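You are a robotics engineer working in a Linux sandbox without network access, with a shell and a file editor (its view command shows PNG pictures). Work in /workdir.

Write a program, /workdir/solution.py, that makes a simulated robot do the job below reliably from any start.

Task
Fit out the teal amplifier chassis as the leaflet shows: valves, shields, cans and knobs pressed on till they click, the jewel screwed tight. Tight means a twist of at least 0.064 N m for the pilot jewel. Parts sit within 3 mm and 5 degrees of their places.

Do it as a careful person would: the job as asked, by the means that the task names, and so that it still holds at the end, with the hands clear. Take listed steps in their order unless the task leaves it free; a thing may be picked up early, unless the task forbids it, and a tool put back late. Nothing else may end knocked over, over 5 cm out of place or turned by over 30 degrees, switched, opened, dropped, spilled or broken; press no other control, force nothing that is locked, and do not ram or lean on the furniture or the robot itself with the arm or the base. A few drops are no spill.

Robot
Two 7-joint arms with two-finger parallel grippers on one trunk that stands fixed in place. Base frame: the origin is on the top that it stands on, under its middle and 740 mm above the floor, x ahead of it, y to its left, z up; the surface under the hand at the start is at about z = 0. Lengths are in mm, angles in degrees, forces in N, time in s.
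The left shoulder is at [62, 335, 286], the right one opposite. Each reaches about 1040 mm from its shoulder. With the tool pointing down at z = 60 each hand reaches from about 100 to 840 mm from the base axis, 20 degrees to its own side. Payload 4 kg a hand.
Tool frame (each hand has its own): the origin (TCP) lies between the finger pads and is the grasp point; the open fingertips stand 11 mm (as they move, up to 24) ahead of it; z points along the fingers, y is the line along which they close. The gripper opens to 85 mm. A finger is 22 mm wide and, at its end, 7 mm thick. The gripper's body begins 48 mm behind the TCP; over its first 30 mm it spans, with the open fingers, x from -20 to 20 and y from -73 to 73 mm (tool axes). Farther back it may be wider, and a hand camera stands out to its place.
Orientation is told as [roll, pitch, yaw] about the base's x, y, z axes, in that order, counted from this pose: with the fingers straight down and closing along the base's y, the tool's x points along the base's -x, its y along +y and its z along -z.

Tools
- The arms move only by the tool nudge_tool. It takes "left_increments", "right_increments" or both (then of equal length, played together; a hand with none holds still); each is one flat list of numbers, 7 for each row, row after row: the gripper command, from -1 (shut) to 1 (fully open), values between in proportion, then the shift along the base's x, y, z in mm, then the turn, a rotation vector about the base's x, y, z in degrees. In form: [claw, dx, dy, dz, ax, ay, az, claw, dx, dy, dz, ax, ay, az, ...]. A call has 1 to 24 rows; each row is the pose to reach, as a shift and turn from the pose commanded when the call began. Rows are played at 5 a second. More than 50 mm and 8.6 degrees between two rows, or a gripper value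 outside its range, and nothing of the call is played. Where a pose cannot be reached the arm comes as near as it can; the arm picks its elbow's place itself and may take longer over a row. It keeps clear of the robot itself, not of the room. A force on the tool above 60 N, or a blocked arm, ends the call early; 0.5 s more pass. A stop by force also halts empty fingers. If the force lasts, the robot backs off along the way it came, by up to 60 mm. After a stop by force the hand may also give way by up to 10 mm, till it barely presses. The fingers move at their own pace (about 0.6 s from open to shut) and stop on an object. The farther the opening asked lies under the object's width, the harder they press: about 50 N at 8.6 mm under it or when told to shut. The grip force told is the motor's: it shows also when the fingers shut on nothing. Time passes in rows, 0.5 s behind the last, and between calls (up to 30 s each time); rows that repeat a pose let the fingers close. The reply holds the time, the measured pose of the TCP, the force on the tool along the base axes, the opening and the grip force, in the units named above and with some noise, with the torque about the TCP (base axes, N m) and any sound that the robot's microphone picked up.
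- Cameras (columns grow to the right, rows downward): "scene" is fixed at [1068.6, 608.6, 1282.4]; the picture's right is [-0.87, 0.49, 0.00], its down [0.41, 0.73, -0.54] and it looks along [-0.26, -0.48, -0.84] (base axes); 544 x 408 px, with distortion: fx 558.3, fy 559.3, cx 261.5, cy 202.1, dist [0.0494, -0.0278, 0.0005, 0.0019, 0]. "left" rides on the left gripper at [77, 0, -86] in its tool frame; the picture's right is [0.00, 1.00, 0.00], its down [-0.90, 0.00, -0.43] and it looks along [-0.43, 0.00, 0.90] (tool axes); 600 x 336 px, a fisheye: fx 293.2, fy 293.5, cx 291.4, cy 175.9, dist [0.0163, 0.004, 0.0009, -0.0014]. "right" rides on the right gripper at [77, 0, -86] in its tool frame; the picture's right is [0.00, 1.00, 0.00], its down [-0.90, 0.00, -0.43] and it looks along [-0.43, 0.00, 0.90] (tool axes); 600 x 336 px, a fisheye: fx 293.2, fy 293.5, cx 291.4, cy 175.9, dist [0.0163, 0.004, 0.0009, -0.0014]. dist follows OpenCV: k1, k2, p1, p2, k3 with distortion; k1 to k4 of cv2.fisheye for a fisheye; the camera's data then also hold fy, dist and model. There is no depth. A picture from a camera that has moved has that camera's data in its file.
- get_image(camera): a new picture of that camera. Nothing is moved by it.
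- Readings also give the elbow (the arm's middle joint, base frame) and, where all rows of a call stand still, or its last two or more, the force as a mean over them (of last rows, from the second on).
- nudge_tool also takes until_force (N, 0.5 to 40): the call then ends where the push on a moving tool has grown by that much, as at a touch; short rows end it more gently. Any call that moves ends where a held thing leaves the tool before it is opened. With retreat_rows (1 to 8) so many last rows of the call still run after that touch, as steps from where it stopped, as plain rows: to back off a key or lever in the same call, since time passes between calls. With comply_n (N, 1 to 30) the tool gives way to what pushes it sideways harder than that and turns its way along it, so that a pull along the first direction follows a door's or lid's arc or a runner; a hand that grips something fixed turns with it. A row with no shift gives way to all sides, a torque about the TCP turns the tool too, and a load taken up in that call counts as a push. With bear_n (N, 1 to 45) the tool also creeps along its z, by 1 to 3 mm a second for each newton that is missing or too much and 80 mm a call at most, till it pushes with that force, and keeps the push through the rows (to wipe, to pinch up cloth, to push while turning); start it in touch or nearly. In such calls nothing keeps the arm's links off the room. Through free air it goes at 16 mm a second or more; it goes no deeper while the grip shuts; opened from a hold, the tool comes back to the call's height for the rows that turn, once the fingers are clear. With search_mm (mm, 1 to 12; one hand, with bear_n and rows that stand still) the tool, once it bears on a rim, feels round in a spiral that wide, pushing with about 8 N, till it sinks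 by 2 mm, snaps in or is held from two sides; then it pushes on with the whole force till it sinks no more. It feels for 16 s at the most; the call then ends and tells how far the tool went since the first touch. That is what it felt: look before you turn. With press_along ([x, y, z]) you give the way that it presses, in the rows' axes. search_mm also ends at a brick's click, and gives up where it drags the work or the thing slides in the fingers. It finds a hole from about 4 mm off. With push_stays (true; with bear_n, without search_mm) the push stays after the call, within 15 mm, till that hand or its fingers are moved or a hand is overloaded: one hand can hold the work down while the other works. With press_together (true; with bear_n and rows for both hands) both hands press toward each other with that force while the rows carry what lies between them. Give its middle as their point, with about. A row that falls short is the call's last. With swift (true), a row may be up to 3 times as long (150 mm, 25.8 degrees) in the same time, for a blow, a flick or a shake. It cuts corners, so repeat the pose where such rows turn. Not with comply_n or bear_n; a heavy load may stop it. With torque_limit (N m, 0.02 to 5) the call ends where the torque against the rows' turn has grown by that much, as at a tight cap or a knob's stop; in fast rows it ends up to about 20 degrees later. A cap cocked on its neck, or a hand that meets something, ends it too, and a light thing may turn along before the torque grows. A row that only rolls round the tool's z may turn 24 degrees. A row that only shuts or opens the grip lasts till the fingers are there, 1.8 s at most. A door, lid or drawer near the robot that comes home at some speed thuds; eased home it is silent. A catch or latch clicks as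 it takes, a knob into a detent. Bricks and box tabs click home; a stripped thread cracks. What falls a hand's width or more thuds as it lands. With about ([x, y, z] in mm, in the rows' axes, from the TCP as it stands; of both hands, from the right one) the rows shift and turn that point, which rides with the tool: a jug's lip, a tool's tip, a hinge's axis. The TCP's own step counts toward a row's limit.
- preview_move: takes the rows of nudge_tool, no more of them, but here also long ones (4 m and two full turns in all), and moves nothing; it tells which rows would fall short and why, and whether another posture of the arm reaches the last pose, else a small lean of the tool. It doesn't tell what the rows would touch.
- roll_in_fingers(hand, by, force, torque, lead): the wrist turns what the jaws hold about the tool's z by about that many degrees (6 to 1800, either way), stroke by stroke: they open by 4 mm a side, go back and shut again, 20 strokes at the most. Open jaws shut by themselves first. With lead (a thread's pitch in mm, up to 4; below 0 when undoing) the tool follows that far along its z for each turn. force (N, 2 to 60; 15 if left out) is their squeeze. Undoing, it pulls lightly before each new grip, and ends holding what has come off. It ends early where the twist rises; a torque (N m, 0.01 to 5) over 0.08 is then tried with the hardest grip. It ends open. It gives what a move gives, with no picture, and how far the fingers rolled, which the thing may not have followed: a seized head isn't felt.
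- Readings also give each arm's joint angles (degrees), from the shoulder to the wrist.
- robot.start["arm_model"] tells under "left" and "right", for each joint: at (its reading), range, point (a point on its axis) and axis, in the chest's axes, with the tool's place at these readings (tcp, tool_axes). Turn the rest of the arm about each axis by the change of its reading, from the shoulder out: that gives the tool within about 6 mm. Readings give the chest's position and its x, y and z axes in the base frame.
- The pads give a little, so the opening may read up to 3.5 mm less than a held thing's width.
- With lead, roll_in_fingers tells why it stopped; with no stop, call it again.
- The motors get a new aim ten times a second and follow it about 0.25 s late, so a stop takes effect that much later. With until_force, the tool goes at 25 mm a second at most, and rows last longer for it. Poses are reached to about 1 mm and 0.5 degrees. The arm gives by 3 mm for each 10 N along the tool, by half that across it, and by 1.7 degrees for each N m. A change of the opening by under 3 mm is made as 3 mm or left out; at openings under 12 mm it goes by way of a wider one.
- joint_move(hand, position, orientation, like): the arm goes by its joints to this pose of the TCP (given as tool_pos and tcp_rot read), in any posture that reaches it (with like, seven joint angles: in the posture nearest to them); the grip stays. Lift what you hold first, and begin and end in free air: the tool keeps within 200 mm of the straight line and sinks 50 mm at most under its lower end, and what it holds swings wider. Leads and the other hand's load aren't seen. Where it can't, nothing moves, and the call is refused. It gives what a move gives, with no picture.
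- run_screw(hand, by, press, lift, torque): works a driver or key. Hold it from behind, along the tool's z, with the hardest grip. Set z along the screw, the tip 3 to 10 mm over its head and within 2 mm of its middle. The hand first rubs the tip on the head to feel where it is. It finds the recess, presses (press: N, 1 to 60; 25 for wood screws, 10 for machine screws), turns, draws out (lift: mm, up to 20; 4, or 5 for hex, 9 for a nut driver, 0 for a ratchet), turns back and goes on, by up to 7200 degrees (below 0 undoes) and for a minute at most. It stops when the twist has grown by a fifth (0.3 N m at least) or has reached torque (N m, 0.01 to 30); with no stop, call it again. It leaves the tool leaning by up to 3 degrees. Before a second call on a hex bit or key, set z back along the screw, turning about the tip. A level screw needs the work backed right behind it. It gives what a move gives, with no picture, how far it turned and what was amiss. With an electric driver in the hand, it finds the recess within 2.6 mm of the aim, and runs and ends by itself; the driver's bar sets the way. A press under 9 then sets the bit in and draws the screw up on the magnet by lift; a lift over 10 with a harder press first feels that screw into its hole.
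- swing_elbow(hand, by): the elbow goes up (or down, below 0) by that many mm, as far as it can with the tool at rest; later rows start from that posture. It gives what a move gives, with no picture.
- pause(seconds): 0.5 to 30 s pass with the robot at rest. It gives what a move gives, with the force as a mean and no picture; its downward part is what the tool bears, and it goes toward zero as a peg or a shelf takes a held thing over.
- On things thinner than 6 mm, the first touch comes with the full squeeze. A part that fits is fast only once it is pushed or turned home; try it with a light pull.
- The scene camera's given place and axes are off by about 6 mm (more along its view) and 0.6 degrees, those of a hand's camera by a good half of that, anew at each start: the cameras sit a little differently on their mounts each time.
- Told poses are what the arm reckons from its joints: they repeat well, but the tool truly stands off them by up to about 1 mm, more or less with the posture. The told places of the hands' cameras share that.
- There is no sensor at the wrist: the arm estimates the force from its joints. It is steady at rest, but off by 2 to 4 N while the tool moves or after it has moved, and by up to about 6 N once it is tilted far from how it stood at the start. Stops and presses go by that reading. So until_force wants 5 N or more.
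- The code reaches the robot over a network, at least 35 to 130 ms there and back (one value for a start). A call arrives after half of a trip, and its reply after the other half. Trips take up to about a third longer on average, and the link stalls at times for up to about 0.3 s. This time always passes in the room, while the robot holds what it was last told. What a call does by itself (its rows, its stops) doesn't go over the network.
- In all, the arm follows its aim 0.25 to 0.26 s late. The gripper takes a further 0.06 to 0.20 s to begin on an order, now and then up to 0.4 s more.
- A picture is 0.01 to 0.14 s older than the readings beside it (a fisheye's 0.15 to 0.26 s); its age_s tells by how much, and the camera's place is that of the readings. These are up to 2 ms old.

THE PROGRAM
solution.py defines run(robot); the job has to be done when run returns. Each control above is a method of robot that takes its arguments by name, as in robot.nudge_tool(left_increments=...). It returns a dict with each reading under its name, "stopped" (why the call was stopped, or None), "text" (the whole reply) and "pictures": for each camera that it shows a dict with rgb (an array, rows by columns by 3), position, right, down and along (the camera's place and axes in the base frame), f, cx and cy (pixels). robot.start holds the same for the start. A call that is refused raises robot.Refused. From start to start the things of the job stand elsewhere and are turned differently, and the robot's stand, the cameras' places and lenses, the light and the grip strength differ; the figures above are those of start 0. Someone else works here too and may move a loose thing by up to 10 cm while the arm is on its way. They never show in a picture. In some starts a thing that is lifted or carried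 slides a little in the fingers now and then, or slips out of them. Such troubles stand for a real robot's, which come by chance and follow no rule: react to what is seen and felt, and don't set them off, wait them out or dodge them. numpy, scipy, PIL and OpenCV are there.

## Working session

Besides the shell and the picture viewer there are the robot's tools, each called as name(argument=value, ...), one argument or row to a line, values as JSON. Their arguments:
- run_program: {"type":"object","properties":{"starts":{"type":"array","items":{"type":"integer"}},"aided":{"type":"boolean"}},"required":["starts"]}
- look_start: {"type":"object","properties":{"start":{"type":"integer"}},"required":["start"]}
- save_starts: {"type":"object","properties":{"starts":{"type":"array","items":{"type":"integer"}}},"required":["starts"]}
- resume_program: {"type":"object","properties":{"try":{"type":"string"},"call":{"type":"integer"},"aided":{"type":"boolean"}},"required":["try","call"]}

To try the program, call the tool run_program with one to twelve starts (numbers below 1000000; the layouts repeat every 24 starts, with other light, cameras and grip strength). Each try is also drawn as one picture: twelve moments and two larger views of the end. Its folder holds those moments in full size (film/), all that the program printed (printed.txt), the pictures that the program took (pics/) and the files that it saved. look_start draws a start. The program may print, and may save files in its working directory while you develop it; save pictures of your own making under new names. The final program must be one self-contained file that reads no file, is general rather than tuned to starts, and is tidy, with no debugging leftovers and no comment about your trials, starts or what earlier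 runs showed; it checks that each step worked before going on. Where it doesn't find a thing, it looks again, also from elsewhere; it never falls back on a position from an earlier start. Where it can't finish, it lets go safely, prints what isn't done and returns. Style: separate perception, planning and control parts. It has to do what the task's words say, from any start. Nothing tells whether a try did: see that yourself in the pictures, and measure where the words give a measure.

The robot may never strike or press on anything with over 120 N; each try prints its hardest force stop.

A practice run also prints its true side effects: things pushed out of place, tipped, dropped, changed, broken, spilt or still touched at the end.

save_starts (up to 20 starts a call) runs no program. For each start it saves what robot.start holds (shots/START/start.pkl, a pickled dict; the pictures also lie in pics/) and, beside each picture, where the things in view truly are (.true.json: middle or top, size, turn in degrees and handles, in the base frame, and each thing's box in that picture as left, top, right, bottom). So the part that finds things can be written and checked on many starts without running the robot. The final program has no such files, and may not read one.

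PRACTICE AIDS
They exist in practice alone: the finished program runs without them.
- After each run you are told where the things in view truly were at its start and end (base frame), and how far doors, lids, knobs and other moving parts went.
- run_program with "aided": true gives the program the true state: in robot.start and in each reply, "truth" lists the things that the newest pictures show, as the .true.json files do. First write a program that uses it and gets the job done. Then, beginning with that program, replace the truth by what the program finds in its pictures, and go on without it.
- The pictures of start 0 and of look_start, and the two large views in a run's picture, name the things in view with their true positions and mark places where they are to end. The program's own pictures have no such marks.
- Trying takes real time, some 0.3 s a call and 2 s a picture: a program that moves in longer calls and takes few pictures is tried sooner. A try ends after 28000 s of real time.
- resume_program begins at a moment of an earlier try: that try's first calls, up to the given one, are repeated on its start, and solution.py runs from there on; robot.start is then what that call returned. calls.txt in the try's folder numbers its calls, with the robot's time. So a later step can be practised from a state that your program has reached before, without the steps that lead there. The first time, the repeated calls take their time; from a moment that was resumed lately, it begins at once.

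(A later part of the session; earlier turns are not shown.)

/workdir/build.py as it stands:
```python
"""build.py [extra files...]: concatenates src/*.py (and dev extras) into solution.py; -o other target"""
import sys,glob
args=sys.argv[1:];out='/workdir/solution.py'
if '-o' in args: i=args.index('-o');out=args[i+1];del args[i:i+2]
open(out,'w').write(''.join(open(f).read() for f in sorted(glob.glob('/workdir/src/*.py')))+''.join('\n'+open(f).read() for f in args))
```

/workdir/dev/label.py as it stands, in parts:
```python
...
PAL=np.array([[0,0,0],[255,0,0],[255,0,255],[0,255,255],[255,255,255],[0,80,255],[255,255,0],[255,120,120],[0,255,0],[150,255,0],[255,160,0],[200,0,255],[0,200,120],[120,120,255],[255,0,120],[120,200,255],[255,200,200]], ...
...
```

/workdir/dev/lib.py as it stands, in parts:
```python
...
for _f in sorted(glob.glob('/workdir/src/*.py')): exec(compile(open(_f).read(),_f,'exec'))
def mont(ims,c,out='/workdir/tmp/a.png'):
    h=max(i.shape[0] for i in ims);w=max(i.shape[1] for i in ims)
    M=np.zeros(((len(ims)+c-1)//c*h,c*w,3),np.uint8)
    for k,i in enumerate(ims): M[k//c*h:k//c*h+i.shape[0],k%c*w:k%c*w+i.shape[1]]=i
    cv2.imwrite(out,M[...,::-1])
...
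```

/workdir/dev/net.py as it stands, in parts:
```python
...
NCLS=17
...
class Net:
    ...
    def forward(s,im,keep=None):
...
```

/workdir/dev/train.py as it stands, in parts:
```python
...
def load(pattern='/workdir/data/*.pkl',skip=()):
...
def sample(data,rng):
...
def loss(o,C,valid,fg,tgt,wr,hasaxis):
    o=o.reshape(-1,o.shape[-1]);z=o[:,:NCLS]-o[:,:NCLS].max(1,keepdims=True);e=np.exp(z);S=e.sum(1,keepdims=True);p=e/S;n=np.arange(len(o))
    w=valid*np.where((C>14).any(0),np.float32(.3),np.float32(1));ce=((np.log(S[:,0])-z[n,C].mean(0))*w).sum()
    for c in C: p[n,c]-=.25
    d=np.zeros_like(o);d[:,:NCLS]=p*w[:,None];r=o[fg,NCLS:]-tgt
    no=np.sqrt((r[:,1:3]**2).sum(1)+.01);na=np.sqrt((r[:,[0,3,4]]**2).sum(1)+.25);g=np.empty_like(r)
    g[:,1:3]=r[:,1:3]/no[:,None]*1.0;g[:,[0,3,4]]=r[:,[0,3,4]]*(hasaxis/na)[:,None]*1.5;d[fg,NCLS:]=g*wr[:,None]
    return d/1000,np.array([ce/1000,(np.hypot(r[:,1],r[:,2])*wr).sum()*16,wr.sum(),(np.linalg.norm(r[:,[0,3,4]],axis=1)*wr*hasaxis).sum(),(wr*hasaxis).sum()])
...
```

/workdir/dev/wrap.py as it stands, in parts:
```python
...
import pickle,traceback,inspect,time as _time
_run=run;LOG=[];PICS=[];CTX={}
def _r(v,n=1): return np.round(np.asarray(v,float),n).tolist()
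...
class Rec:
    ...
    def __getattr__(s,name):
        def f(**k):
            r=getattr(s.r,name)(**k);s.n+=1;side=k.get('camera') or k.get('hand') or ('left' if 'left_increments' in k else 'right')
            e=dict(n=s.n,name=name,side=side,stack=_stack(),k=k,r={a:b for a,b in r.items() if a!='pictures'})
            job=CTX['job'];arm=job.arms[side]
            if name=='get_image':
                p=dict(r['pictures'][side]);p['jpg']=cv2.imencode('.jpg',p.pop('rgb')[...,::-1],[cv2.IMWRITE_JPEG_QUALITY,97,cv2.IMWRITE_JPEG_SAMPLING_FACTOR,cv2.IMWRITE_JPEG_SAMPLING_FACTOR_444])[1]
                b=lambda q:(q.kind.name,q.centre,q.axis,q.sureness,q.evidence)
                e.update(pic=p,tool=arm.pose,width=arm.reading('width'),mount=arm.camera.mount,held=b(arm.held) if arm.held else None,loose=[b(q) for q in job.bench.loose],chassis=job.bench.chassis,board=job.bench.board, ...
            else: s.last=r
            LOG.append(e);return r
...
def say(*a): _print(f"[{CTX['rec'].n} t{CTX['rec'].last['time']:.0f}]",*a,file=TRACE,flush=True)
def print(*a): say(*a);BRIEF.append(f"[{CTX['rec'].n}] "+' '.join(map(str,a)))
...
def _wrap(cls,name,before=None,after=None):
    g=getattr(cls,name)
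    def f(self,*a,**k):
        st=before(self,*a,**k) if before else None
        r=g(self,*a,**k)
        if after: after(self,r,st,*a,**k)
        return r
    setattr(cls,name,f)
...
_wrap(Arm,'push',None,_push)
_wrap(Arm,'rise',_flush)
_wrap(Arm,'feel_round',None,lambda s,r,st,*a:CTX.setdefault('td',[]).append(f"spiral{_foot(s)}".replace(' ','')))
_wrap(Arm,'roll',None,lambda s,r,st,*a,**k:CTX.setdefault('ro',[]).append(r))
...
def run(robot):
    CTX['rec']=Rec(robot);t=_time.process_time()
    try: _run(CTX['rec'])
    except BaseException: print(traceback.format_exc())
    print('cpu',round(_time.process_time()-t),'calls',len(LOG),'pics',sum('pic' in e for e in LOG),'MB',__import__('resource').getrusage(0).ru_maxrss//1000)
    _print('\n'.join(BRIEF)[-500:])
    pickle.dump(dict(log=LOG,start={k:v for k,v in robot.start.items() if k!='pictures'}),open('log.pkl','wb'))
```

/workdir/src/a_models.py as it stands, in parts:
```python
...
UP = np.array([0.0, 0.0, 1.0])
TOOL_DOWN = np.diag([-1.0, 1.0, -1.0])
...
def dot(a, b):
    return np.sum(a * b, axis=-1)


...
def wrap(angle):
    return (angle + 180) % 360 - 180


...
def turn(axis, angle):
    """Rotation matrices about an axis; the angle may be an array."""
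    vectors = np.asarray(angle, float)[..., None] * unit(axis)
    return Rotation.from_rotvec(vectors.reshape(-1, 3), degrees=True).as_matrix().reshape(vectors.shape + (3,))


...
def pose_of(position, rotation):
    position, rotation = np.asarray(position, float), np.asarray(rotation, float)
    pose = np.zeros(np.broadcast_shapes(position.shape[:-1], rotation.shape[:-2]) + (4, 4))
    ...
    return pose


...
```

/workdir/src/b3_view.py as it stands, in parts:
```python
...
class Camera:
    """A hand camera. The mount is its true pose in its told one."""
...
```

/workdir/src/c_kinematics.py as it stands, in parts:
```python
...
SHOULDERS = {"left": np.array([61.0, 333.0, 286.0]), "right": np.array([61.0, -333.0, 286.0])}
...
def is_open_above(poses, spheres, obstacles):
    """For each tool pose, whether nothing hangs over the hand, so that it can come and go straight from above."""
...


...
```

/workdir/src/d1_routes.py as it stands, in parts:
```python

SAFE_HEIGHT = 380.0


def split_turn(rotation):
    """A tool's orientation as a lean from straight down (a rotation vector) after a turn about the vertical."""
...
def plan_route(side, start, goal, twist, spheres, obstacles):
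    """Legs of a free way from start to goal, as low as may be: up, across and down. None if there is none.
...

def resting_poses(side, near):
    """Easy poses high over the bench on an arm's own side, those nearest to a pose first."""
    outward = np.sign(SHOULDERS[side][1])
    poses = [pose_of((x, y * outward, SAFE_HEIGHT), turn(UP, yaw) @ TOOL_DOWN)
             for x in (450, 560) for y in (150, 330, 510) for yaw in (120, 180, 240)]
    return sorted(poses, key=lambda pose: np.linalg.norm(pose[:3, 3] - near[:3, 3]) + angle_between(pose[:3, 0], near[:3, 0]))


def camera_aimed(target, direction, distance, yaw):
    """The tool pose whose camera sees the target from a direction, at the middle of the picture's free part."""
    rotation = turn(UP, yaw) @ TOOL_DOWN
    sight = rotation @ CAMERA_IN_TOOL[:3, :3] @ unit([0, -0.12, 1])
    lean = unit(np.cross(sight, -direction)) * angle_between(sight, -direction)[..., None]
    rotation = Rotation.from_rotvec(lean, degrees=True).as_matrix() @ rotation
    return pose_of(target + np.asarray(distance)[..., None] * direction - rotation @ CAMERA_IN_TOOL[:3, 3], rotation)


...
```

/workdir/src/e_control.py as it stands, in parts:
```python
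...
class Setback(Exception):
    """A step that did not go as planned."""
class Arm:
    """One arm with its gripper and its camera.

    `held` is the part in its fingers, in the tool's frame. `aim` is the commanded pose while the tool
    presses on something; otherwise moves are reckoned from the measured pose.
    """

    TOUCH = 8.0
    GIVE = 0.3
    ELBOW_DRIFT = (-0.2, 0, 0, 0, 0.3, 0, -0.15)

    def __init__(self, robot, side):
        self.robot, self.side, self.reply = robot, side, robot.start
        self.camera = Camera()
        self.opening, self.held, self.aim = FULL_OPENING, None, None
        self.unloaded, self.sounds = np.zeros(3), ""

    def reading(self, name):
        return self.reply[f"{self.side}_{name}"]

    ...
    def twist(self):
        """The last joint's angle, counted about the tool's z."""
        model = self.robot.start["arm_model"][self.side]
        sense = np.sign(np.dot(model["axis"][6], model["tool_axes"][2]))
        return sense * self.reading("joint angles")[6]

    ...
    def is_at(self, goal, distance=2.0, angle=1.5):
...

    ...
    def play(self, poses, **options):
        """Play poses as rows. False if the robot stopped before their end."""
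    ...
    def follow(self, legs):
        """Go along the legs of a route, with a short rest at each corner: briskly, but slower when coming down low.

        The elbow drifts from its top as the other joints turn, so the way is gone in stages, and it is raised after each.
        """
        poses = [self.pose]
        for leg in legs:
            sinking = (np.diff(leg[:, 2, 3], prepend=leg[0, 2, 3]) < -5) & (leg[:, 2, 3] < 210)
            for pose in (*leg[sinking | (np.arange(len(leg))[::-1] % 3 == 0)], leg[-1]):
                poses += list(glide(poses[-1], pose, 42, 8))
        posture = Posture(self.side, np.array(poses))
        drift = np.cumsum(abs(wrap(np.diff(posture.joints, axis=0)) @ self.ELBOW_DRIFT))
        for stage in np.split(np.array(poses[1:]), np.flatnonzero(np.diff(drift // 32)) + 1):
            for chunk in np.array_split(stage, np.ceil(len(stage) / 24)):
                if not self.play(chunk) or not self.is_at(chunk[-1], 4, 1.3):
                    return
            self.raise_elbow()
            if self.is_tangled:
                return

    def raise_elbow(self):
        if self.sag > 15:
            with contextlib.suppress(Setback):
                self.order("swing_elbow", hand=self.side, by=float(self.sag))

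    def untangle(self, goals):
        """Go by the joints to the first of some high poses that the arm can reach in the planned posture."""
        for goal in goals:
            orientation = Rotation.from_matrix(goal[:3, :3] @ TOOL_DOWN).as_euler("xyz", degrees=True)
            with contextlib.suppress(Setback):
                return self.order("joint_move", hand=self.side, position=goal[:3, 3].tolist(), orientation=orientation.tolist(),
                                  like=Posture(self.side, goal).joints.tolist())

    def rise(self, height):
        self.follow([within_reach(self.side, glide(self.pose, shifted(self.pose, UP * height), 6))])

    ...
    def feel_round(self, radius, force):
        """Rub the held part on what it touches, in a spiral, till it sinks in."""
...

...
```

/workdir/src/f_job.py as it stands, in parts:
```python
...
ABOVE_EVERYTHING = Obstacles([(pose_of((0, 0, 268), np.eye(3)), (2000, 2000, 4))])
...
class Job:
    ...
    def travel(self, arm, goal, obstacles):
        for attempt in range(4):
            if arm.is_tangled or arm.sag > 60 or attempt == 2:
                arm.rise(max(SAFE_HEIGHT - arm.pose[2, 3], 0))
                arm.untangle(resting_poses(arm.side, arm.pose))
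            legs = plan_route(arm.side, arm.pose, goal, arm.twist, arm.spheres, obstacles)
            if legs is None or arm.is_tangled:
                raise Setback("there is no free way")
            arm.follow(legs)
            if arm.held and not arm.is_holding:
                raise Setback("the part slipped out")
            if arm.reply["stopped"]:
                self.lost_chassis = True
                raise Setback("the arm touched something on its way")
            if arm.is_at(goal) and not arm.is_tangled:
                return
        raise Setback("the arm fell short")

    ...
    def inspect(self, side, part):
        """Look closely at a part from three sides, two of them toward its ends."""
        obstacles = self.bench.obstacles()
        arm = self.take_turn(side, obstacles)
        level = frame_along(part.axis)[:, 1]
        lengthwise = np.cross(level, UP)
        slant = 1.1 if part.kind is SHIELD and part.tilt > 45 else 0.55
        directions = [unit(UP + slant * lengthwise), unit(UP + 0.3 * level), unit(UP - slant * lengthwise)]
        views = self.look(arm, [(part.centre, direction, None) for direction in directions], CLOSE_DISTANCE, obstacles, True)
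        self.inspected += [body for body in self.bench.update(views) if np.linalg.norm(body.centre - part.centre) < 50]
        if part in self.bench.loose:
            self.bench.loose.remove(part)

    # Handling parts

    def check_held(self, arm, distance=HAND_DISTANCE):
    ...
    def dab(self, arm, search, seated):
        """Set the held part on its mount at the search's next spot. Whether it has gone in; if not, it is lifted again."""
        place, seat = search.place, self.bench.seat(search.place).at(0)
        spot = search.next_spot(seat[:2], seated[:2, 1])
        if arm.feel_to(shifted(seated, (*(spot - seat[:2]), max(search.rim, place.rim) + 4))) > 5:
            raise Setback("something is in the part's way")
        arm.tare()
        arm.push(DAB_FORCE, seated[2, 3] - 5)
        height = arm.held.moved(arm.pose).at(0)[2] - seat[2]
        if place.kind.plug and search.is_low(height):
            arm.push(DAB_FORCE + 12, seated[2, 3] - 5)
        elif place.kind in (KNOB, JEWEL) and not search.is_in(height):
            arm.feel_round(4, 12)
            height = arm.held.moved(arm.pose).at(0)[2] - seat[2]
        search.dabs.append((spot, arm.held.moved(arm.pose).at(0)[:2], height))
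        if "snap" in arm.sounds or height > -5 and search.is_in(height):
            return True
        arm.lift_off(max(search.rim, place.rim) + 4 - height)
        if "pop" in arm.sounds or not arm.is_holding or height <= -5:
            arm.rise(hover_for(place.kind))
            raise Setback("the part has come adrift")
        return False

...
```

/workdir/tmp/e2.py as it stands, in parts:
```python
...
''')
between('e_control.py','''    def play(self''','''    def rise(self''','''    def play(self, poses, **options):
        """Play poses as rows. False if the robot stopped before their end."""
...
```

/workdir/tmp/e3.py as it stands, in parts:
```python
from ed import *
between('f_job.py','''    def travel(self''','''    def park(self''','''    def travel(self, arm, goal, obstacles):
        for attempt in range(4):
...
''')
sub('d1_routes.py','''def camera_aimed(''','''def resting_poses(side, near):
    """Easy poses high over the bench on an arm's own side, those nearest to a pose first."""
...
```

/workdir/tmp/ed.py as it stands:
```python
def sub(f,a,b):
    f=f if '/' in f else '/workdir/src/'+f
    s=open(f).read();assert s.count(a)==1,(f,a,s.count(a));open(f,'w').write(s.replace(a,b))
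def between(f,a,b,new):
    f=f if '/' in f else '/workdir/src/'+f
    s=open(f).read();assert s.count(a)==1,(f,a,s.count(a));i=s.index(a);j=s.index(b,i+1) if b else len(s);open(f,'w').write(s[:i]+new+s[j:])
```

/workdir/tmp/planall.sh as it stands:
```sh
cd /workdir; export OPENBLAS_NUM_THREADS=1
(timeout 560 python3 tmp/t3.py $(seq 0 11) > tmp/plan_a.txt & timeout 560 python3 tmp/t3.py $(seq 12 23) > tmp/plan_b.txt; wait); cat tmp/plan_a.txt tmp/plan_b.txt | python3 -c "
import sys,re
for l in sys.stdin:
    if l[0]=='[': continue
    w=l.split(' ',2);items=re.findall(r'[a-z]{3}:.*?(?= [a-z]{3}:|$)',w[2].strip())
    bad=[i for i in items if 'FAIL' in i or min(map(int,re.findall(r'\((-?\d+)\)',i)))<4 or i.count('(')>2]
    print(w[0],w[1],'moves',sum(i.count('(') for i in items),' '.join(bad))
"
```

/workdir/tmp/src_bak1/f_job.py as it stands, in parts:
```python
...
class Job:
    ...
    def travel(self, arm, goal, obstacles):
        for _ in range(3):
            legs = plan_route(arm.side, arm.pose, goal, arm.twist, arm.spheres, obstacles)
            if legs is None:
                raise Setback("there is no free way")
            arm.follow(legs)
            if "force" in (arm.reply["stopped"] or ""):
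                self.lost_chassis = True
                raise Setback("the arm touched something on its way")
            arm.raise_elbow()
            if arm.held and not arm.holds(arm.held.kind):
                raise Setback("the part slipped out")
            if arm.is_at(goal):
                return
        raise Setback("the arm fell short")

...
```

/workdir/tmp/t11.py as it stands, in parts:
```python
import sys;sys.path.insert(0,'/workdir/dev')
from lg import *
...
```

resume_program(
  try="027_start55",
  call=320,
)

```text
start 55: the program ran to its end; ended at 614 s after 10 calls; force stops 0; side effects: va small2 is still touched; picture: runs/028_start55/film.png
truly, at the start (base frame, mm): valve amplifier chassis middle [615.0, 60.0, 62.0], turned 90.0 degrees; small valve middle [487.0, 459.0, 15.0], turned -43.0 degrees; small valve middle [704.0, 337.0, 22.0], turned -7.0 degrees; small valve middle [660.0, 368.0, 22.0], turned 125.0 degrees; valve shield middle [574.0, 467.0, 19.0], turned 133.0 degrees; valve shield middle [712.0, 471.0, 15.0], turned -118.0 degrees; valve shield middle [807.0, -348.0, 13.0], turned -64.0 degrees; power valve middle [602.0, -345.0, 25.0], turned -59.0 degrees; power valve middle [525.0, 320.0, 60.0], turned -90.0 degrees; rectifier valve middle [825.0, -183.0, 21.0], turned -42.0 degrees; capacitor can middle [443.0, -130.0, 16.0], turned -177.0 degrees; capacitor can middle [727.0, -335.0, 24.0], turned -99.0 degrees; control knob middle [553.0, -359.0, 10.0], turned -90.0 degrees; control knob middle [682.0, -156.0, 22.0], turned 161.0 degrees; control knob middle [734.0, 299.0, 22.0], turned -89.0 degrees; control knob middle [750.0, 395.0, 22.0], turned -90.0 degrees
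truly, at the end (base frame, mm): valve amplifier chassis middle [615.0, 60.0, 62.0], turned 90.0 degrees; small valve middle [488.0, 459.0, 15.0], turned -49.0 degrees; small valve middle [704.0, 337.0, 22.0], turned -7.0 degrees; small valve middle [657.0, 360.0, 363.0], turned -56.0 degrees; valve shield middle [574.0, 468.0, 19.0], turned 133.0 degrees; valve shield middle [712.0, 471.0, 15.0], turned -116.0 degrees; valve shield middle [807.0, -348.0, 13.0], turned -64.0 degrees; power valve middle [549.0, 140.0, 105.0], turned 57.0 degrees; power valve middle [549.0, 72.0, 105.0], turned 84.0 degrees; rectifier valve middle [549.0, 4.0, 98.0], turned 70.0 degrees; capacitor can middle [443.0, -130.0, 16.0], turned -177.0 degrees; capacitor can middle [731.0, -336.0, 23.0], turned -59.0 degrees; control knob middle [553.0, -359.0, 10.0], turned -90.0 degrees; control knob middle [682.0, -156.0, 22.0], turned 161.0 degrees; control knob middle [734.0, 299.0, 22.0], turned -89.0 degrees; control knob middle [750.0, 395.0, 22.0], turned -90.0 degrees
start [648, 351, 156] [-33, 22, 153] [40, 39, 43, 108, -176, -11, -174] 27 20.0 610 None
risen [648, 351, 380] [-33, 22, 153] [44, 21, 46, 86, -170, -47, -168] 10 20.0 613 None
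[560, 330, 380] [0, 0, 180] the robot refused: it found no way there; nothing moved
[560, 330, 380] [0, 0, -120] the robot refused: it found no way there; nothing moved
[560, 510, 380] [0, 0, 120] the robot refused: it found no way there; nothing moved
[450, 330, 380] [0, 0, 120] the robot refused: it found no way there; nothing moved
[560, 150, 380] [0, 0, 120] the robot refused: it found no way there; nothing moved
[450, 330, 380] [0, 0, -120] the robot refused: it found no way there; nothing moved
[450, 510, 380] [0, 0, 120] the robot refused: it found no way there; nothing moved
[450, 150, 380] [0, 0, 180] the robot refused: it found no way there; nothing moved
[450, 510, 380] [0, 0, -120] the robot refused: it found no way there; nothing moved
```

```bash
cd /workdir/tmp; cat > e4.py <<'E'
from ed import *
between('e_control.py','''    def untangle(self''','''    def rise(self''','''    def tool_at(self, joints):
        """The tool's pose for some joint angles."""
        pose = pose_of(self.reply["chest position"], np.transpose(self.reply["chest axes"]))
        for point, axis, change in zip(self.model["point"], self.model["axis"], joints - self.model["at"]):
            pose = pose @ pose_of(point - turn(axis, change) @ point, turn(axis, change))
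        return pose @ pose_of(self.model["tcp"], np.transpose(self.model["tool_axes"]))

    def untangle(self):
        """Stretch the arm up, and there turn it, by short moves of its joints, into the posture that routes are planned for."""
        self.rise(max(SAFE_HEIGHT - self.pose[2, 3], 0))
        present = np.array(self.reading("joint angles"))
        stretched = present * [1, 0, 1, 0, 1, 1, 1] + [0, 0, 0, 60, 0, 0, 0]
        for start, goal in itertools.pairwise((present, stretched, (0, 0, 0, 60, 0, 90, 0), (0, 25, 0, 65, 0, 90, 0))):
            for joints in np.linspace(start, goal, int(abs(np.subtract(goal, start)).max() / 35) + 2)[1:]:
                pose = self.tool_at(joints)
                orientation = Rotation.from_matrix(pose[:3, :3] @ TOOL_DOWN).as_euler("xyz", degrees=True)
                with contextlib.suppress(Setback):
                    self.order("joint_move", hand=self.side, position=pose[:3, 3].tolist(), orientation=orientation.tolist(),
                               like=joints.tolist())

''')
sub('e_control.py','''        model = self.robot.start["arm_model"][self.side]
        sense = np.sign(np.dot(model["axis"][6], model["tool_axes"][2]))
        return sense * self.reading("joint angles")[6]''','''        return np.sign(np.dot(self.model["axis"][6], self.model["tool_axes"][2])) * self.reading("joint angles")[6]''')
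sub('e_control.py','''        self.camera = Camera()
''','''        self.model, self.camera = robot.start["arm_model"][side], Camera()
''')
between('d1_routes.py','def resting_poses(','def camera_aimed(','')
sub('d1_routes.py','''SAFE_HEIGHT = 380.0


''','')
sub('e_control.py','''    GIVE = 0.3
''','''    GIVE = 0.3
    SAFE_HEIGHT = 380.0
''')
sub('e_control.py','max(SAFE_HEIGHT','max(self.SAFE_HEIGHT')
sub('f_job.py','''                arm.rise(max(SAFE_HEIGHT - arm.pose[2, 3], 0))
                arm.untangle(resting_poses(arm.side, arm.pose))
''','''                arm.untangle()
''')
E
python3 e4.py; cd ..; cat > dev/x_untangle.py <<'E'
def run(robot):
    R=lambda v:np.round(v).astype(int).tolist()
    print('arm_model' in robot.start)
    if 'arm_model' not in robot.start:
        import pickle;robot.start['arm_model']=pickle.load(open('/workdir/runs/027_start55/log.pkl','rb'))['start']['arm_model']
    arms=[Arm(robot,s) for s in SHOULDERS];arm=[a for a in arms if a.is_tangled][0];arm.opening=0 if arm.reading('width')<24 else arm.reading('width')
    show=lambda *t:print(*t,R(arm.pose[:3,3]),R(arm.reading('joint angles')),round(arm.sag),arm.reading('width'),round(arm.reply['time']),arm.reply['stopped'])
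    o=arm.order
    def order(c,**k):
        try: o(c,**k);show(c[:5],R(k.get('like',[])))
        except Setback as e: print(R(k.get('position',[])),R(k.get('like',[])),str(e)[:100]);raise
    arm.order=order;show('start');arm.untangle()
    arm.follow(plan_route(arm.side,arm.pose,pose_of((600,0,300),turn(UP,100)@TOOL_DOWN),arm.twist,arm.spheres,ABOVE_EVERYTHING))
E
python3 build.py dev/x_untangle.py
```

```text
(no output)
```

resume_program(
  try="027_start55",
  call=320,
)

```text
start 55: the program ran to its end; ended at 624 s after 10 calls; force stops 0; side effects: va small2 is still touched; picture: runs/029_start55/film.png
truly, at the start (base frame, mm): valve amplifier chassis middle [615.0, 60.0, 62.0], turned 90.0 degrees; small valve middle [487.0, 459.0, 15.0], turned -43.0 degrees; small valve middle [704.0, 337.0, 22.0], turned -7.0 degrees; small valve middle [660.0, 368.0, 22.0], turned 125.0 degrees; valve shield middle [574.0, 467.0, 19.0], turned 133.0 degrees; valve shield middle [712.0, 471.0, 15.0], turned -118.0 degrees; valve shield middle [807.0, -348.0, 13.0], turned -64.0 degrees; power valve middle [602.0, -345.0, 25.0], turned -59.0 degrees; power valve middle [525.0, 320.0, 60.0], turned -90.0 degrees; rectifier valve middle [825.0, -183.0, 21.0], turned -42.0 degrees; capacitor can middle [443.0, -130.0, 16.0], turned -177.0 degrees; capacitor can middle [727.0, -335.0, 24.0], turned -99.0 degrees; control knob middle [553.0, -359.0, 10.0], turned -90.0 degrees; control knob middle [682.0, -156.0, 22.0], turned 161.0 degrees; control knob middle [734.0, 299.0, 22.0], turned -89.0 degrees; control knob middle [750.0, 395.0, 22.0], turned -90.0 degrees
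truly, at the end (base frame, mm): valve amplifier chassis middle [615.0, 60.0, 62.0], turned 90.0 degrees; small valve middle [488.0, 459.0, 15.0], turned -49.0 degrees; small valve middle [704.0, 337.0, 22.0], turned -7.0 degrees; small valve middle [599.0, 4.0, 278.0], turned -61.0 degrees; valve shield middle [574.0, 468.0, 19.0], turned 133.0 degrees; valve shield middle [712.0, 471.0, 15.0], turned -116.0 degrees; valve shield middle [807.0, -348.0, 13.0], turned -64.0 degrees; power valve middle [549.0, 140.0, 105.0], turned 57.0 degrees; power valve middle [549.0, 72.0, 105.0], turned 84.0 degrees; rectifier valve middle [549.0, 4.0, 98.0], turned 70.0 degrees; capacitor can middle [443.0, -130.0, 16.0], turned -177.0 degrees; capacitor can middle [731.0, -336.0, 23.0], turned -59.0 degrees; control knob middle [553.0, -359.0, 10.0], turned -90.0 degrees; control knob middle [682.0, -156.0, 22.0], turned 161.0 degrees; control knob middle [734.0, 299.0, 22.0], turned -89.0 degrees; control knob middle [750.0, 395.0, 22.0], turned -90.0 degrees
True
start [648, 351, 156] [40, 39, 43, 108, -176, -11, -174] 27 20.0 610 None
nudge [] [648, 351, 380] [44, 21, 46, 86, -170, -47, -168] 10 20.0 613 None
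joint [44, 0, 46, 60, -170, -47, -168] [633, 394, 777] [39, 0, 42, 60, -171, -47, -167] 0 20.0 615 None
joint [35, 0, 37, 60, -136, -20, -135] [626, 420, 945] [37, 0, 40, 60, -137, -19, -134] 0 20.0 617 None
[600, 302, 1025] [26, 0, 28, 60, -102, 8, -101] the robot refused: it found no way there; nothing moved
[591, 173, 932] [17, 0, 19, 60, -68, 35, -67] the robot refused: it found no way there; nothing moved
[573, 180, 738] [9, 0, 9, 60, -34, 63, -34] the robot refused: it found no way there; nothing moved
[487, 329, 596] [0, 0, 0, 60, 0, 90, 0] the robot refused: it found no way there; nothing moved
[552, 329, 358] [0, 25, 0, 65, 0, 90, 0] the robot refused: it found no way there; nothing moved
nudge [] [612, 195, 598] [45, 12, 20, 59, -152, -73, -132] 0 20.0 621 None
nudge [] [600, 0, 300] [25, 52, -28, 29, -158, -102, -138] 9 20.0 624 None
```

```bash
cd /workdir; cat > dev/x_untangle.py <<'E'
def run(robot):
    R=lambda v:np.round(v).astype(int).tolist()
    arms=[Arm(robot,s) for s in SHOULDERS];arm=[a for a in arms if a.is_tangled][0];arm.opening=0 if arm.reading('width')<24 else arm.reading('width')
    show=lambda *t:print(*t,R(arm.pose[:3,3]),R(arm.reading('joint angles')),round(arm.sag),arm.reading('width'),round(arm.reply['time']),arm.reply['stopped'])
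    def jm(*J):
        pose=arm.tool_at(np.array(J));o=Rotation.from_matrix(pose[:3,:3]@TOOL_DOWN).as_euler("xyz",degrees=True)
        try: arm.order("joint_move",hand=arm.side,position=pose[:3,3].tolist(),orientation=o.tolist(),like=list(map(float,J)));show('ok',J)
        except Setback as e: print('NO',J,R(pose[:3,3]),str(e)[19:60])
    arm.rise(230);show('start')
    jm(44,21,46,86,-170,-20,-168);jm(44,21,46,86,-170,20,-168);jm(44,21,46,86,-170,50,-168);jm(30,21,30,86,-130,60,-130);jm(20,21,20,86,-90,60,-90);jm(0,21,0,80,0,70,0)
    print('shoulder')
    jm(0,15,0,70,0,70,0);jm(0,-15,0,80,0,70,0);jm(60,-15,60,80,0,70,0);jm(-60,-15,60,80,0,70,0);jm(-120,-15,120,80,0,70,0);jm(-160,-15,160,80,0,70,0);jm(-160,15,160,80,0,70,0);jm(0,15,0,70,0,70,0)
E
python3 build.py dev/x_untangle.py
```

```text
(no output)
```

resume_program(
  try="027_start55",
  call=320,
)

```text
start 55: the program ran to its end; ended at 627 s after 15 calls; force stops 0; side effects: va small2 is still touched; picture: runs/030_start55/film.png
truly, at the start (base frame, mm): valve amplifier chassis middle [615.0, 60.0, 62.0], turned 90.0 degrees; small valve middle [487.0, 459.0, 15.0], turned -43.0 degrees; small valve middle [704.0, 337.0, 22.0], turned -7.0 degrees; small valve middle [660.0, 368.0, 22.0], turned 125.0 degrees; valve shield middle [574.0, 467.0, 19.0], turned 133.0 degrees; valve shield middle [712.0, 471.0, 15.0], turned -118.0 degrees; valve shield middle [807.0, -348.0, 13.0], turned -64.0 degrees; power valve middle [602.0, -345.0, 25.0], turned -59.0 degrees; power valve middle [525.0, 320.0, 60.0], turned -90.0 degrees; rectifier valve middle [825.0, -183.0, 21.0], turned -42.0 degrees; capacitor can middle [443.0, -130.0, 16.0], turned -177.0 degrees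; capacitor can middle [727.0, -335.0, 24.0], turned -99.0 degrees; control knob middle [553.0, -359.0, 10.0], turned -90.0 degrees; control knob middle [682.0, -156.0, 22.0], turned 161.0 degrees; control knob middle [734.0, 299.0, 22.0], turned -89.0 degrees; control knob middle [750.0, 395.0, 22.0], turned -90.0 degrees
truly, at the end (base frame, mm): valve amplifier chassis middle [615.0, 60.0, 62.0], turned 90.0 degrees; small valve middle [488.0, 459.0, 15.0], turned -49.0 degrees; small valve middle [704.0, 337.0, 22.0], turned -7.0 degrees; small valve middle [662.0, -2.0, 517.0], turned 140.0 degrees; valve shield middle [574.0, 468.0, 19.0], turned 133.0 degrees; valve shield middle [712.0, 471.0, 15.0], turned -116.0 degrees; valve shield middle [807.0, -348.0, 13.0], turned -64.0 degrees; power valve middle [549.0, 140.0, 105.0], turned 57.0 degrees; power valve middle [549.0, 72.0, 105.0], turned 84.0 degrees; rectifier valve middle [549.0, 4.0, 98.0], turned 70.0 degrees; capacitor can middle [443.0, -130.0, 16.0], turned -177.0 degrees; capacitor can middle [731.0, -336.0, 23.0], turned -59.0 degrees; control knob middle [553.0, -359.0, 10.0], turned -90.0 degrees; control knob middle [682.0, -156.0, 22.0], turned 161.0 degrees; control knob middle [734.0, 299.0, 22.0], turned -89.0 degrees; control knob middle [750.0, 395.0, 22.0], turned -90.0 degrees
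start [649, 351, 387] [44, 20, 46, 85, -170, -48, -168] 9 20.0 613 None
ok (44, 21, 46, 86, -170, -20, -168) [752, 296, 471] [43, 21, 44, 86, -168, -20, -170] 9 20.0 615 None
ok (44, 21, 46, 86, -170, 20, -168) [791, 207, 659] [42, 20, 43, 86, -172, 20, -165] 9 20.0 618 None
ok (44, 21, 46, 86, -170, 50, -168) [725, 148, 792] [40, 20, 40, 86, -170, 50, -165] 7 20.0 620 None
ok (30, 21, 30, 86, -130, 60, -130) [687, 27, 690] [28, 21, 27, 86, -129, 59, -130] 4 20.0 623 None
ok (20, 21, 20, 86, -90, 60, -90) [652, 17, 518] [19, 21, 19, 86, -90, 60, -90] 2 20.0 626 None
NO (0, 21, 0, 80, 0, 70, 0) [568, 329, 313] it found no way there; nothing moved
shoulder
NO (0, 15, 0, 70, 0, 70, 0) [613, 329, 439] it found no way there; nothing moved
NO (0, -15, 0, 80, 0, 70, 0) [455, 329, 606] it found no way there; nothing moved
NO (60, -15, 60, 80, 0, 70, 0) [504, 376, 549] it found no way there; nothing moved
NO (-60, -15, 60, 80, 0, 70, 0) [-202, 691, 549] it found no way there; nothing moved
NO (-120, -15, 120, 80, 0, 70, 0) [-171, -111, 429] it found no way there; nothing moved
NO (-160, -15, 160, 80, 0, 70, 0) [440, -3, 374] it found no way there; nothing moved
NO (-160, 15, 160, 80, 0, 70, 0) [339, 34, 598] it found no way there; nothing moved
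NO (0, 15, 0, 70, 0, 70, 0) [613, 329, 439] it found no way there; nothing moved
```

```bash
cd /workdir/tmp; cat > e5.py <<'E'
from ed import *
sub('e_control.py','''        stretched = present * [1, 0, 1, 0, 1, 1, 1] + [0, 0, 0, 60, 0, 0, 0]
        for start, goal in itertools.pairwise((present, stretched, (0, 0, 0, 60, 0, 90, 0), (0, 25, 0, 65, 0, 90, 0))):
            for joints in np.linspace(start, goal, int(abs(np.subtract(goal, start)).max() / 35) + 2)[1:]:''',
'''        raised = np.array([0, 18, 0, 72, 0, 60, 0])
        for start, goal in itertools.pairwise((present, raised + present * (raised == 0), raised)):
            for joints in np.linspace(start, goal, int(abs(goal - start).max() / 30) + 2)[1:]:''')
sub('e_control.py','Stretch the arm up, and there','Raise the arm, and there')
sub('e_control.py','''                if not self.play(chunk) or not self.is_at(chunk[-1], 4, 1.3):
                    return
            self.raise_elbow()
            if self.is_tangled:
                return
''','''                if not self.play(chunk) or not self.is_at(chunk[-1], 4, 1.3):
                    return
            if self.is_tangled and not was_tangled:
                return
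            self.raise_elbow()
''')
sub('e_control.py','''        poses = [self.pose]
''','''        poses, was_tangled = [self.pose], self.is_tangled
''')
E
python3 e5.py; cd ..; cat > dev/x_untangle.py <<'E'
def run(robot):
    R=lambda v:np.round(v).astype(int).tolist()
    arms=[Arm(robot,s) for s in SHOULDERS];arm=[a for a in arms if a.is_tangled][0];arm.opening=0 if arm.reading('width')<24 else arm.reading('width')
    show=lambda *t:print(*t,R(arm.pose[:3,3]),R(arm.reading('joint angles')),round(arm.sag),round(arm.reply['time']),arm.reply['stopped'] or '')
    o=arm.order
    def order(c,**k):
        try: o(c,**k);show(c[:1])
        except Setback as e: print('NO',R(k.get('position',[])),R(k.get('like',[])));raise
    arm.order=order;show('start');arm.untangle()
    arm.follow(plan_route(arm.side,arm.pose,pose_of((600,0,300),turn(UP,100)@TOOL_DOWN),arm.twist,arm.spheres,ABOVE_EVERYTHING))
E
python3 build.py dev/x_untangle.py
```

```text
(no output)
```

resume_program(
  try="027_start55",
  call=320,
)

```text
start 55: the program ran to its end; ended at 640 s after 12 calls; force stops 0; side effects: va small2 is still touched; picture: runs/031_start55/film.png
truly, at the start (base frame, mm): valve amplifier chassis middle [615.0, 60.0, 62.0], turned 90.0 degrees; small valve middle [487.0, 459.0, 15.0], turned -43.0 degrees; small valve middle [704.0, 337.0, 22.0], turned -7.0 degrees; small valve middle [660.0, 368.0, 22.0], turned 125.0 degrees; valve shield middle [574.0, 467.0, 19.0], turned 133.0 degrees; valve shield middle [712.0, 471.0, 15.0], turned -118.0 degrees; valve shield middle [807.0, -348.0, 13.0], turned -64.0 degrees; power valve middle [602.0, -345.0, 25.0], turned -59.0 degrees; power valve middle [525.0, 320.0, 60.0], turned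 -90.0 degrees; rectifier valve middle [825.0, -183.0, 21.0], turned -42.0 degrees; capacitor can middle [443.0, -130.0, 16.0], turned -177.0 degrees; capacitor can middle [727.0, -335.0, 24.0], turned -99.0 degrees; control knob middle [553.0, -359.0, 10.0], turned -90.0 degrees; control knob middle [682.0, -156.0, 22.0], turned 161.0 degrees; control knob middle [734.0, 299.0, 22.0], turned -89.0 degrees; control knob middle [750.0, 395.0, 22.0], turned -90.0 degrees
truly, at the end (base frame, mm): valve amplifier chassis middle [615.0, 60.0, 62.0], turned 90.0 degrees; small valve middle [488.0, 459.0, 15.0], turned -49.0 degrees; small valve middle [704.0, 337.0, 22.0], turned -7.0 degrees; small valve middle [599.0, 4.0, 277.0], turned -62.0 degrees; valve shield middle [574.0, 468.0, 19.0], turned 133.0 degrees; valve shield middle [712.0, 471.0, 15.0], turned -116.0 degrees; valve shield middle [807.0, -348.0, 13.0], turned -64.0 degrees; power valve middle [549.0, 140.0, 105.0], turned 57.0 degrees; power valve middle [549.0, 72.0, 105.0], turned 84.0 degrees; rectifier valve middle [549.0, 4.0, 98.0], turned 70.0 degrees; capacitor can middle [443.0, -130.0, 16.0], turned -177.0 degrees; capacitor can middle [731.0, -336.0, 23.0], turned -59.0 degrees; control knob middle [553.0, -359.0, 10.0], turned -90.0 degrees; control knob middle [682.0, -156.0, 22.0], turned 161.0 degrees; control knob middle [734.0, 299.0, 22.0], turned -89.0 degrees; control knob middle [750.0, 395.0, 22.0], turned -90.0 degrees
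start [648, 351, 156] [40, 39, 43, 108, -176, -11, -174] 27 610 
n [648, 351, 380] [44, 21, 46, 86, -170, -47, -168] 10 613 
j [760, 299, 513] [44, 20, 47, 83, -171, -20, -167] 9 615 
j [792, 234, 684] [43, 19, 45, 79, -170, 7, -168] 8 617 
j [735, 174, 851] [43, 18, 46, 76, -170, 33, -168] 8 619 
j [607, 131, 972] [40, 17, 41, 72, -169, 60, -166] 6 622 
j [629, 47, 887] [35, 18, 36, 72, -141, 60, -140] 5 624 
j [646, 6, 768] [27, 18, 28, 72, -112, 59, -112] 3 626 
j [656, 19, 639] [22, 18, 23, 72, -85, 60, -84] 2 628 
j [660, 86, 524] [15, 18, 16, 72, -57, 60, -56] 1 631 
j [660, 196, 446] [7, 18, 8, 72, -29, 60, -28] 1 633 
j [659, 329, 418] [1, 18, 2, 72, -1, 60, 0] 1 635 
n [599, 0, 299] [28, 51, -15, 30, 12, 100, 45] 2 640
```

```bash
cd /workdir; sed -i 's/raised = np.array(\[0, 18, 0, 72, 0, 60, 0\])/raised = np.array([0, 18, 0, 80, 0, 35, 0])/' src/e_control.py
cp tmp/plan_a.txt tmp/plan_a0.txt; cp tmp/plan_b.txt tmp/plan_b0.txt; cat tmp/plan_a0.txt tmp/plan_b0.txt | grep -v '^\[' | awk '{n=gsub(/\(/,"(");printf "%s:%d ",$1,n}'; echo; bash tmp/planall.sh; cat nets/n6.log
```

```text
0:23 1:20 2:23 3:19 4:21 5:23 6:21 7:23 8:24 9:25 10:21 11:22 12:22 13:21 14:21 15:20 16:21 17:22 18:21 19:21 20:19 21:22 22:21 23:23 
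0 29 moves 24 con:l48/45(3)Ul15/15(13)
1 22 moves 20 
2 21 moves 23 sma:l0/90(1)Ll0/90(5)Ll30/60(9)
3 16 moves 20 
4 23 moves 21 cap:l34/60(3)
5 19 moves 23 sma:l0/90(1)Ll15/75(5)Ll30/60(9)
6 17 moves 22 sma:l0/90(1)Ll15/75(4)Ll30/60(8)
7 16 moves 23 
8 25 moves 24 cap:r41/60(3)Ur0/0(13)
9 28 moves 25 
10 19 moves 21 
11 17 moves 22 
12 22 moves 24 pil:r0/90(1)Lr0/90(5)Lr30/60(9)
13 23 moves 21 
14 21 moves 21 rec:r34/60(3)
15 24 moves 22 
16 18 moves 21 
17 27 moves 23 
18 26 moves 23 
19 16 moves 21 
20 18 moves 19 cap:r34/60(3)
21 20 moves 23 pow:r15/90(3)Lr45/45(11) cap:r30/90(1)Lr0/90(7)Lr45/45(10)
22 19 moves 21 
23 26 moves 24 
4040 52081
20 7 ce 1.9651 off 9.01 axis 0.529
250 85 ce 1.0643 off 8.57 axis 0.512
500 166 ce 1.0371 off 8.66 axis 0.488
750 250 ce 0.9512 off 8.39 axis 0.478
1000 334 ce 0.9117 off 8.16 axis 0.464
1250 421 ce 0.8900 off 8.12 axis 0.450
1500 506 ce 0.8839 off 8.01 axis 0.456
1750 592 ce 0.8917 off 7.99 axis 0.457
2000 681 ce 0.8815 off 8.09 axis 0.450
2250 763 ce 0.8674 off 7.85 axis 0.440
2500 826 ce 0.8821 off 8.00 axis 0.451
2750 882 ce 0.8559 off 7.96 axis 0.436
3000 949 ce 0.8333 off 7.74 axis 0.441
```

```bash
cd /workdir/tmp; cat > e6.py <<'E'
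from ed import *
sub('f_job.py','''            if arm.is_tangled or arm.sag > 60''','''            arm.raise_elbow()
            if arm.is_tangled or arm.sag > 60''')
sub('e_control.py','''        if self.sag > 15:''','''        if self.sag > 15 and not self.is_tangled:''')
sub('f_job.py','''            arm.feel_round(4, 12)
''','''            search.dabs.append((spot, spot, height))
            arm.feel_round(4, 12)
''')
sub('f_job.py','''        if part in self.bench.loose:
            self.bench.loose.remove(part)
''','''        if part in self.bench.loose:
            self.bench.loose.remove(part)
        if not self.inspected:
            raise Setback("the part is not where it was")
''')
sub('/workdir/dev/wrap.py','''            r=getattr(s.r,name)(**k);s.n+=1''','''            if s.n>=CAP: raise KeyboardInterrupt('call cap')
            r=getattr(s.r,name)(**k);s.n+=1''')
sub('/workdir/dev/wrap.py','''_run=run;''','''CAP=1700;_run=run;''')
sub('/workdir/dev/wrap.py','''_wrap(Arm,'rise',_flush)''','''_wrap(Arm,'rise',_flush)
_wrap(Arm,'untangle',lambda s:say('  UNTANGLE',s.side,_r(s.reading('joint angles'),0),round(s.sag)))''')
sub('/workdir/dev/wrap.py','''    except BaseException: print(traceback.format_exc())''','''    except KeyboardInterrupt: print('CAP')
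    except BaseException: print(traceback.format_exc())''')
E
python3 e6.py; cd ..; grep -h 'PICK.*\(knob\|jewel\)' runs/027_*/trace.txt | grep -v 'tilt 0/0' | cut -c1-150 | head -20; cat > tmp/hl.py <<'E'
import sys;sys.path.insert(0,'/workdir/dev')
from train import *
from label import PAL
W,B=pickle.load(open(sys.argv[1],'rb'));net=Net(W,B);data=load(sys.argv[2]);rng=np.random.default_rng(int(sys.argv[3]));R=[]
for i in range(500):
    s=sample(data,rng);o=net.forward(s[0]);d,l=loss(o,*s[1:]);R.append((l[0],s,o[...,:NCLS].argmax(-1)))
R.sort(key=lambda r:-r[0]);print(np.percentile([r[0] for r in R],[10,50,75,90,99]),np.mean([r[0] for r in R]));ims=[]
for l,s,p in R[:60:3]+R[100:400:40]:
    im=(np.clip(s[0]/4+.6,0,1)**1.6*255).astype('u1');t=[im]
    for c in(np.where(s[2],s[1][0],-1).reshape(80,80),p):
        c=cv2.resize(c.astype('i2'),(160,160),interpolation=0);x=im.copy();x[c>0]=.4*x[c>0]+.6*PAL[c[c>0]];x[c<0]//=3;t.append(x)
    x=np.hstack(t);cv2.putText(x,'%.1f'%l,(2,12),0,.45,(255,255,0),1);ims.append(x)
cv2.imwrite('/workdir/tmp/a.png',np.vstack([np.hstack(ims[i:i+4]) for i in range(0,28,4)])[...,::-1])
E
python3 tmp/hl.py nets/n6.pkl '/workdir/data/027_start5[123].pkl' 0; tail -1 nets/n6.log
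```

```text
[878 t1649] PICK left control knob [691.0, 371.0, 12.0] err [-0.1, 0.2, -0.0] tilt 90/93 sure 3.3 lean 30 grip 60 merit 8.4 -> SEAT
[926 t1746] PICK right control knob [749.0, -433.0, 16.0] err [0.0, 0.0, 0.0] tilt 37/37 sure 1.0 lean 11 grip 30 merit 8.8 -> ('UP', [681.0, -219.0, 
[982 t1847] PICK right pilot jewel [617.0, -260.0, 23.0]  sure 3.4 lean 0 grip 0 merit 13.0 -> SEAT
[677 t1358] PICK right pilot jewel [766.0, -368.0, 11.0]  sure 3.3 lean 15 grip 15 merit 9.9 -> SEAT
[688 t1324] PICK left pilot jewel [680.0, -144.0, 23.0]  sure 3.5 lean 30 grip 30 merit 10.3 -> SEAT
[1114 t2318] PICK right control knob [543.0, -345.0, 12.0] err [-0.0, 0.3, 0.0] tilt 90/93 sure 0.0 lean 0 grip 90 merit 8.3 -> ('LIE', [646.0, -106.0
[1280 t2596] PICK right control knob [646.0, -108.0, 24.0] err [-0.2, -0.7, -0.0] tilt 90/93 sure 0.7 lean 45 grip 45 merit 12.6 -> SEAT
[1053 t2100] PICK right pilot jewel [598.0, -414.0, 13.0]  sure 3.3 lean 3 grip 0 merit 8.3 -> ('UP', [686.0, -199.0, 23.0])
[1079 t2146] PICK right pilot jewel [688.0, -197.0, 23.0]  sure 3.3 lean 15 grip 15 merit 10.9 -> SEAT
[1006 t2002] PICK right control knob [813.0, -309.0, 15.0] err [-1.5, -0.1, -0.4] tilt 27/31 sure 3.5 lean 18 grip 45 merit 9.1 -> ('UP', [714.0, -216
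[1073 t2131] PICK left control knob [581.0, 440.0, 12.0] err [0.0, 0.0, 0.0] tilt 169/169 sure 1.0 lean 19 grip 150 merit 4.8 -> ('LIE', [669.0, 354.0
[1093 t2168] PICK left control knob [673.0, 361.0, 24.0] err [-0.2, 0.5, -0.0] tilt 90/93 sure 0.9 lean 33 grip 60 merit 5.9 -> SEAT
[1127 t2235] PICK right pilot jewel [512.0, -385.0, 11.0]  sure 3.2 lean 0 grip 0 merit 11.3 -> SEAT
[770 t1562] PICK right pilot jewel [653.0, -391.0, 11.0]  sure 3.3 lean 0 grip 0 merit 11.2 -> SEAT
[835 t1503] PICK right control knob [415.0, -287.0, 16.0] err [-2.3, 0.4, 0.8] tilt 30/33 sure 3.9 lean 15 grip 45 merit 8.8 -> ('UP', [516.0, -133.0,
[908 t1652] PICK left control knob [615.0, 457.0, 12.0] err [0.2, 1.3, -0.0] tilt 90/93 sure 2.8 lean 45 grip 45 merit 8.3 -> SEAT
[944 t1721] PICK right pilot jewel [704.0, -336.0, 11.0]  sure 3.3 lean 0 grip 0 merit 11.3 -> SEAT
[1125 t2214] PICK right pilot jewel [712.0, -462.0, 11.0]  sure 2.3 lean 0 grip 90 merit 0.9 -> ('LIE', [634.0, -385.0, 24.0])
[1144 t2245] PICK right pilot jewel [633.0, -384.0, 22.0]  sure 2.3 lean 2 grip 60 merit 5.1 -> SEAT
[1220 t2402] PICK right pilot jewel [636.0, -276.0, 23.0]  sure 2.0 lean 30 grip 60 merit 10.3 -> SEAT
[0.20725812 0.6257998  1.0961886  1.99777638 5.94279559] 0.9474218
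3000 949 ce 0.8333 off 7.74 axis 0.441
```

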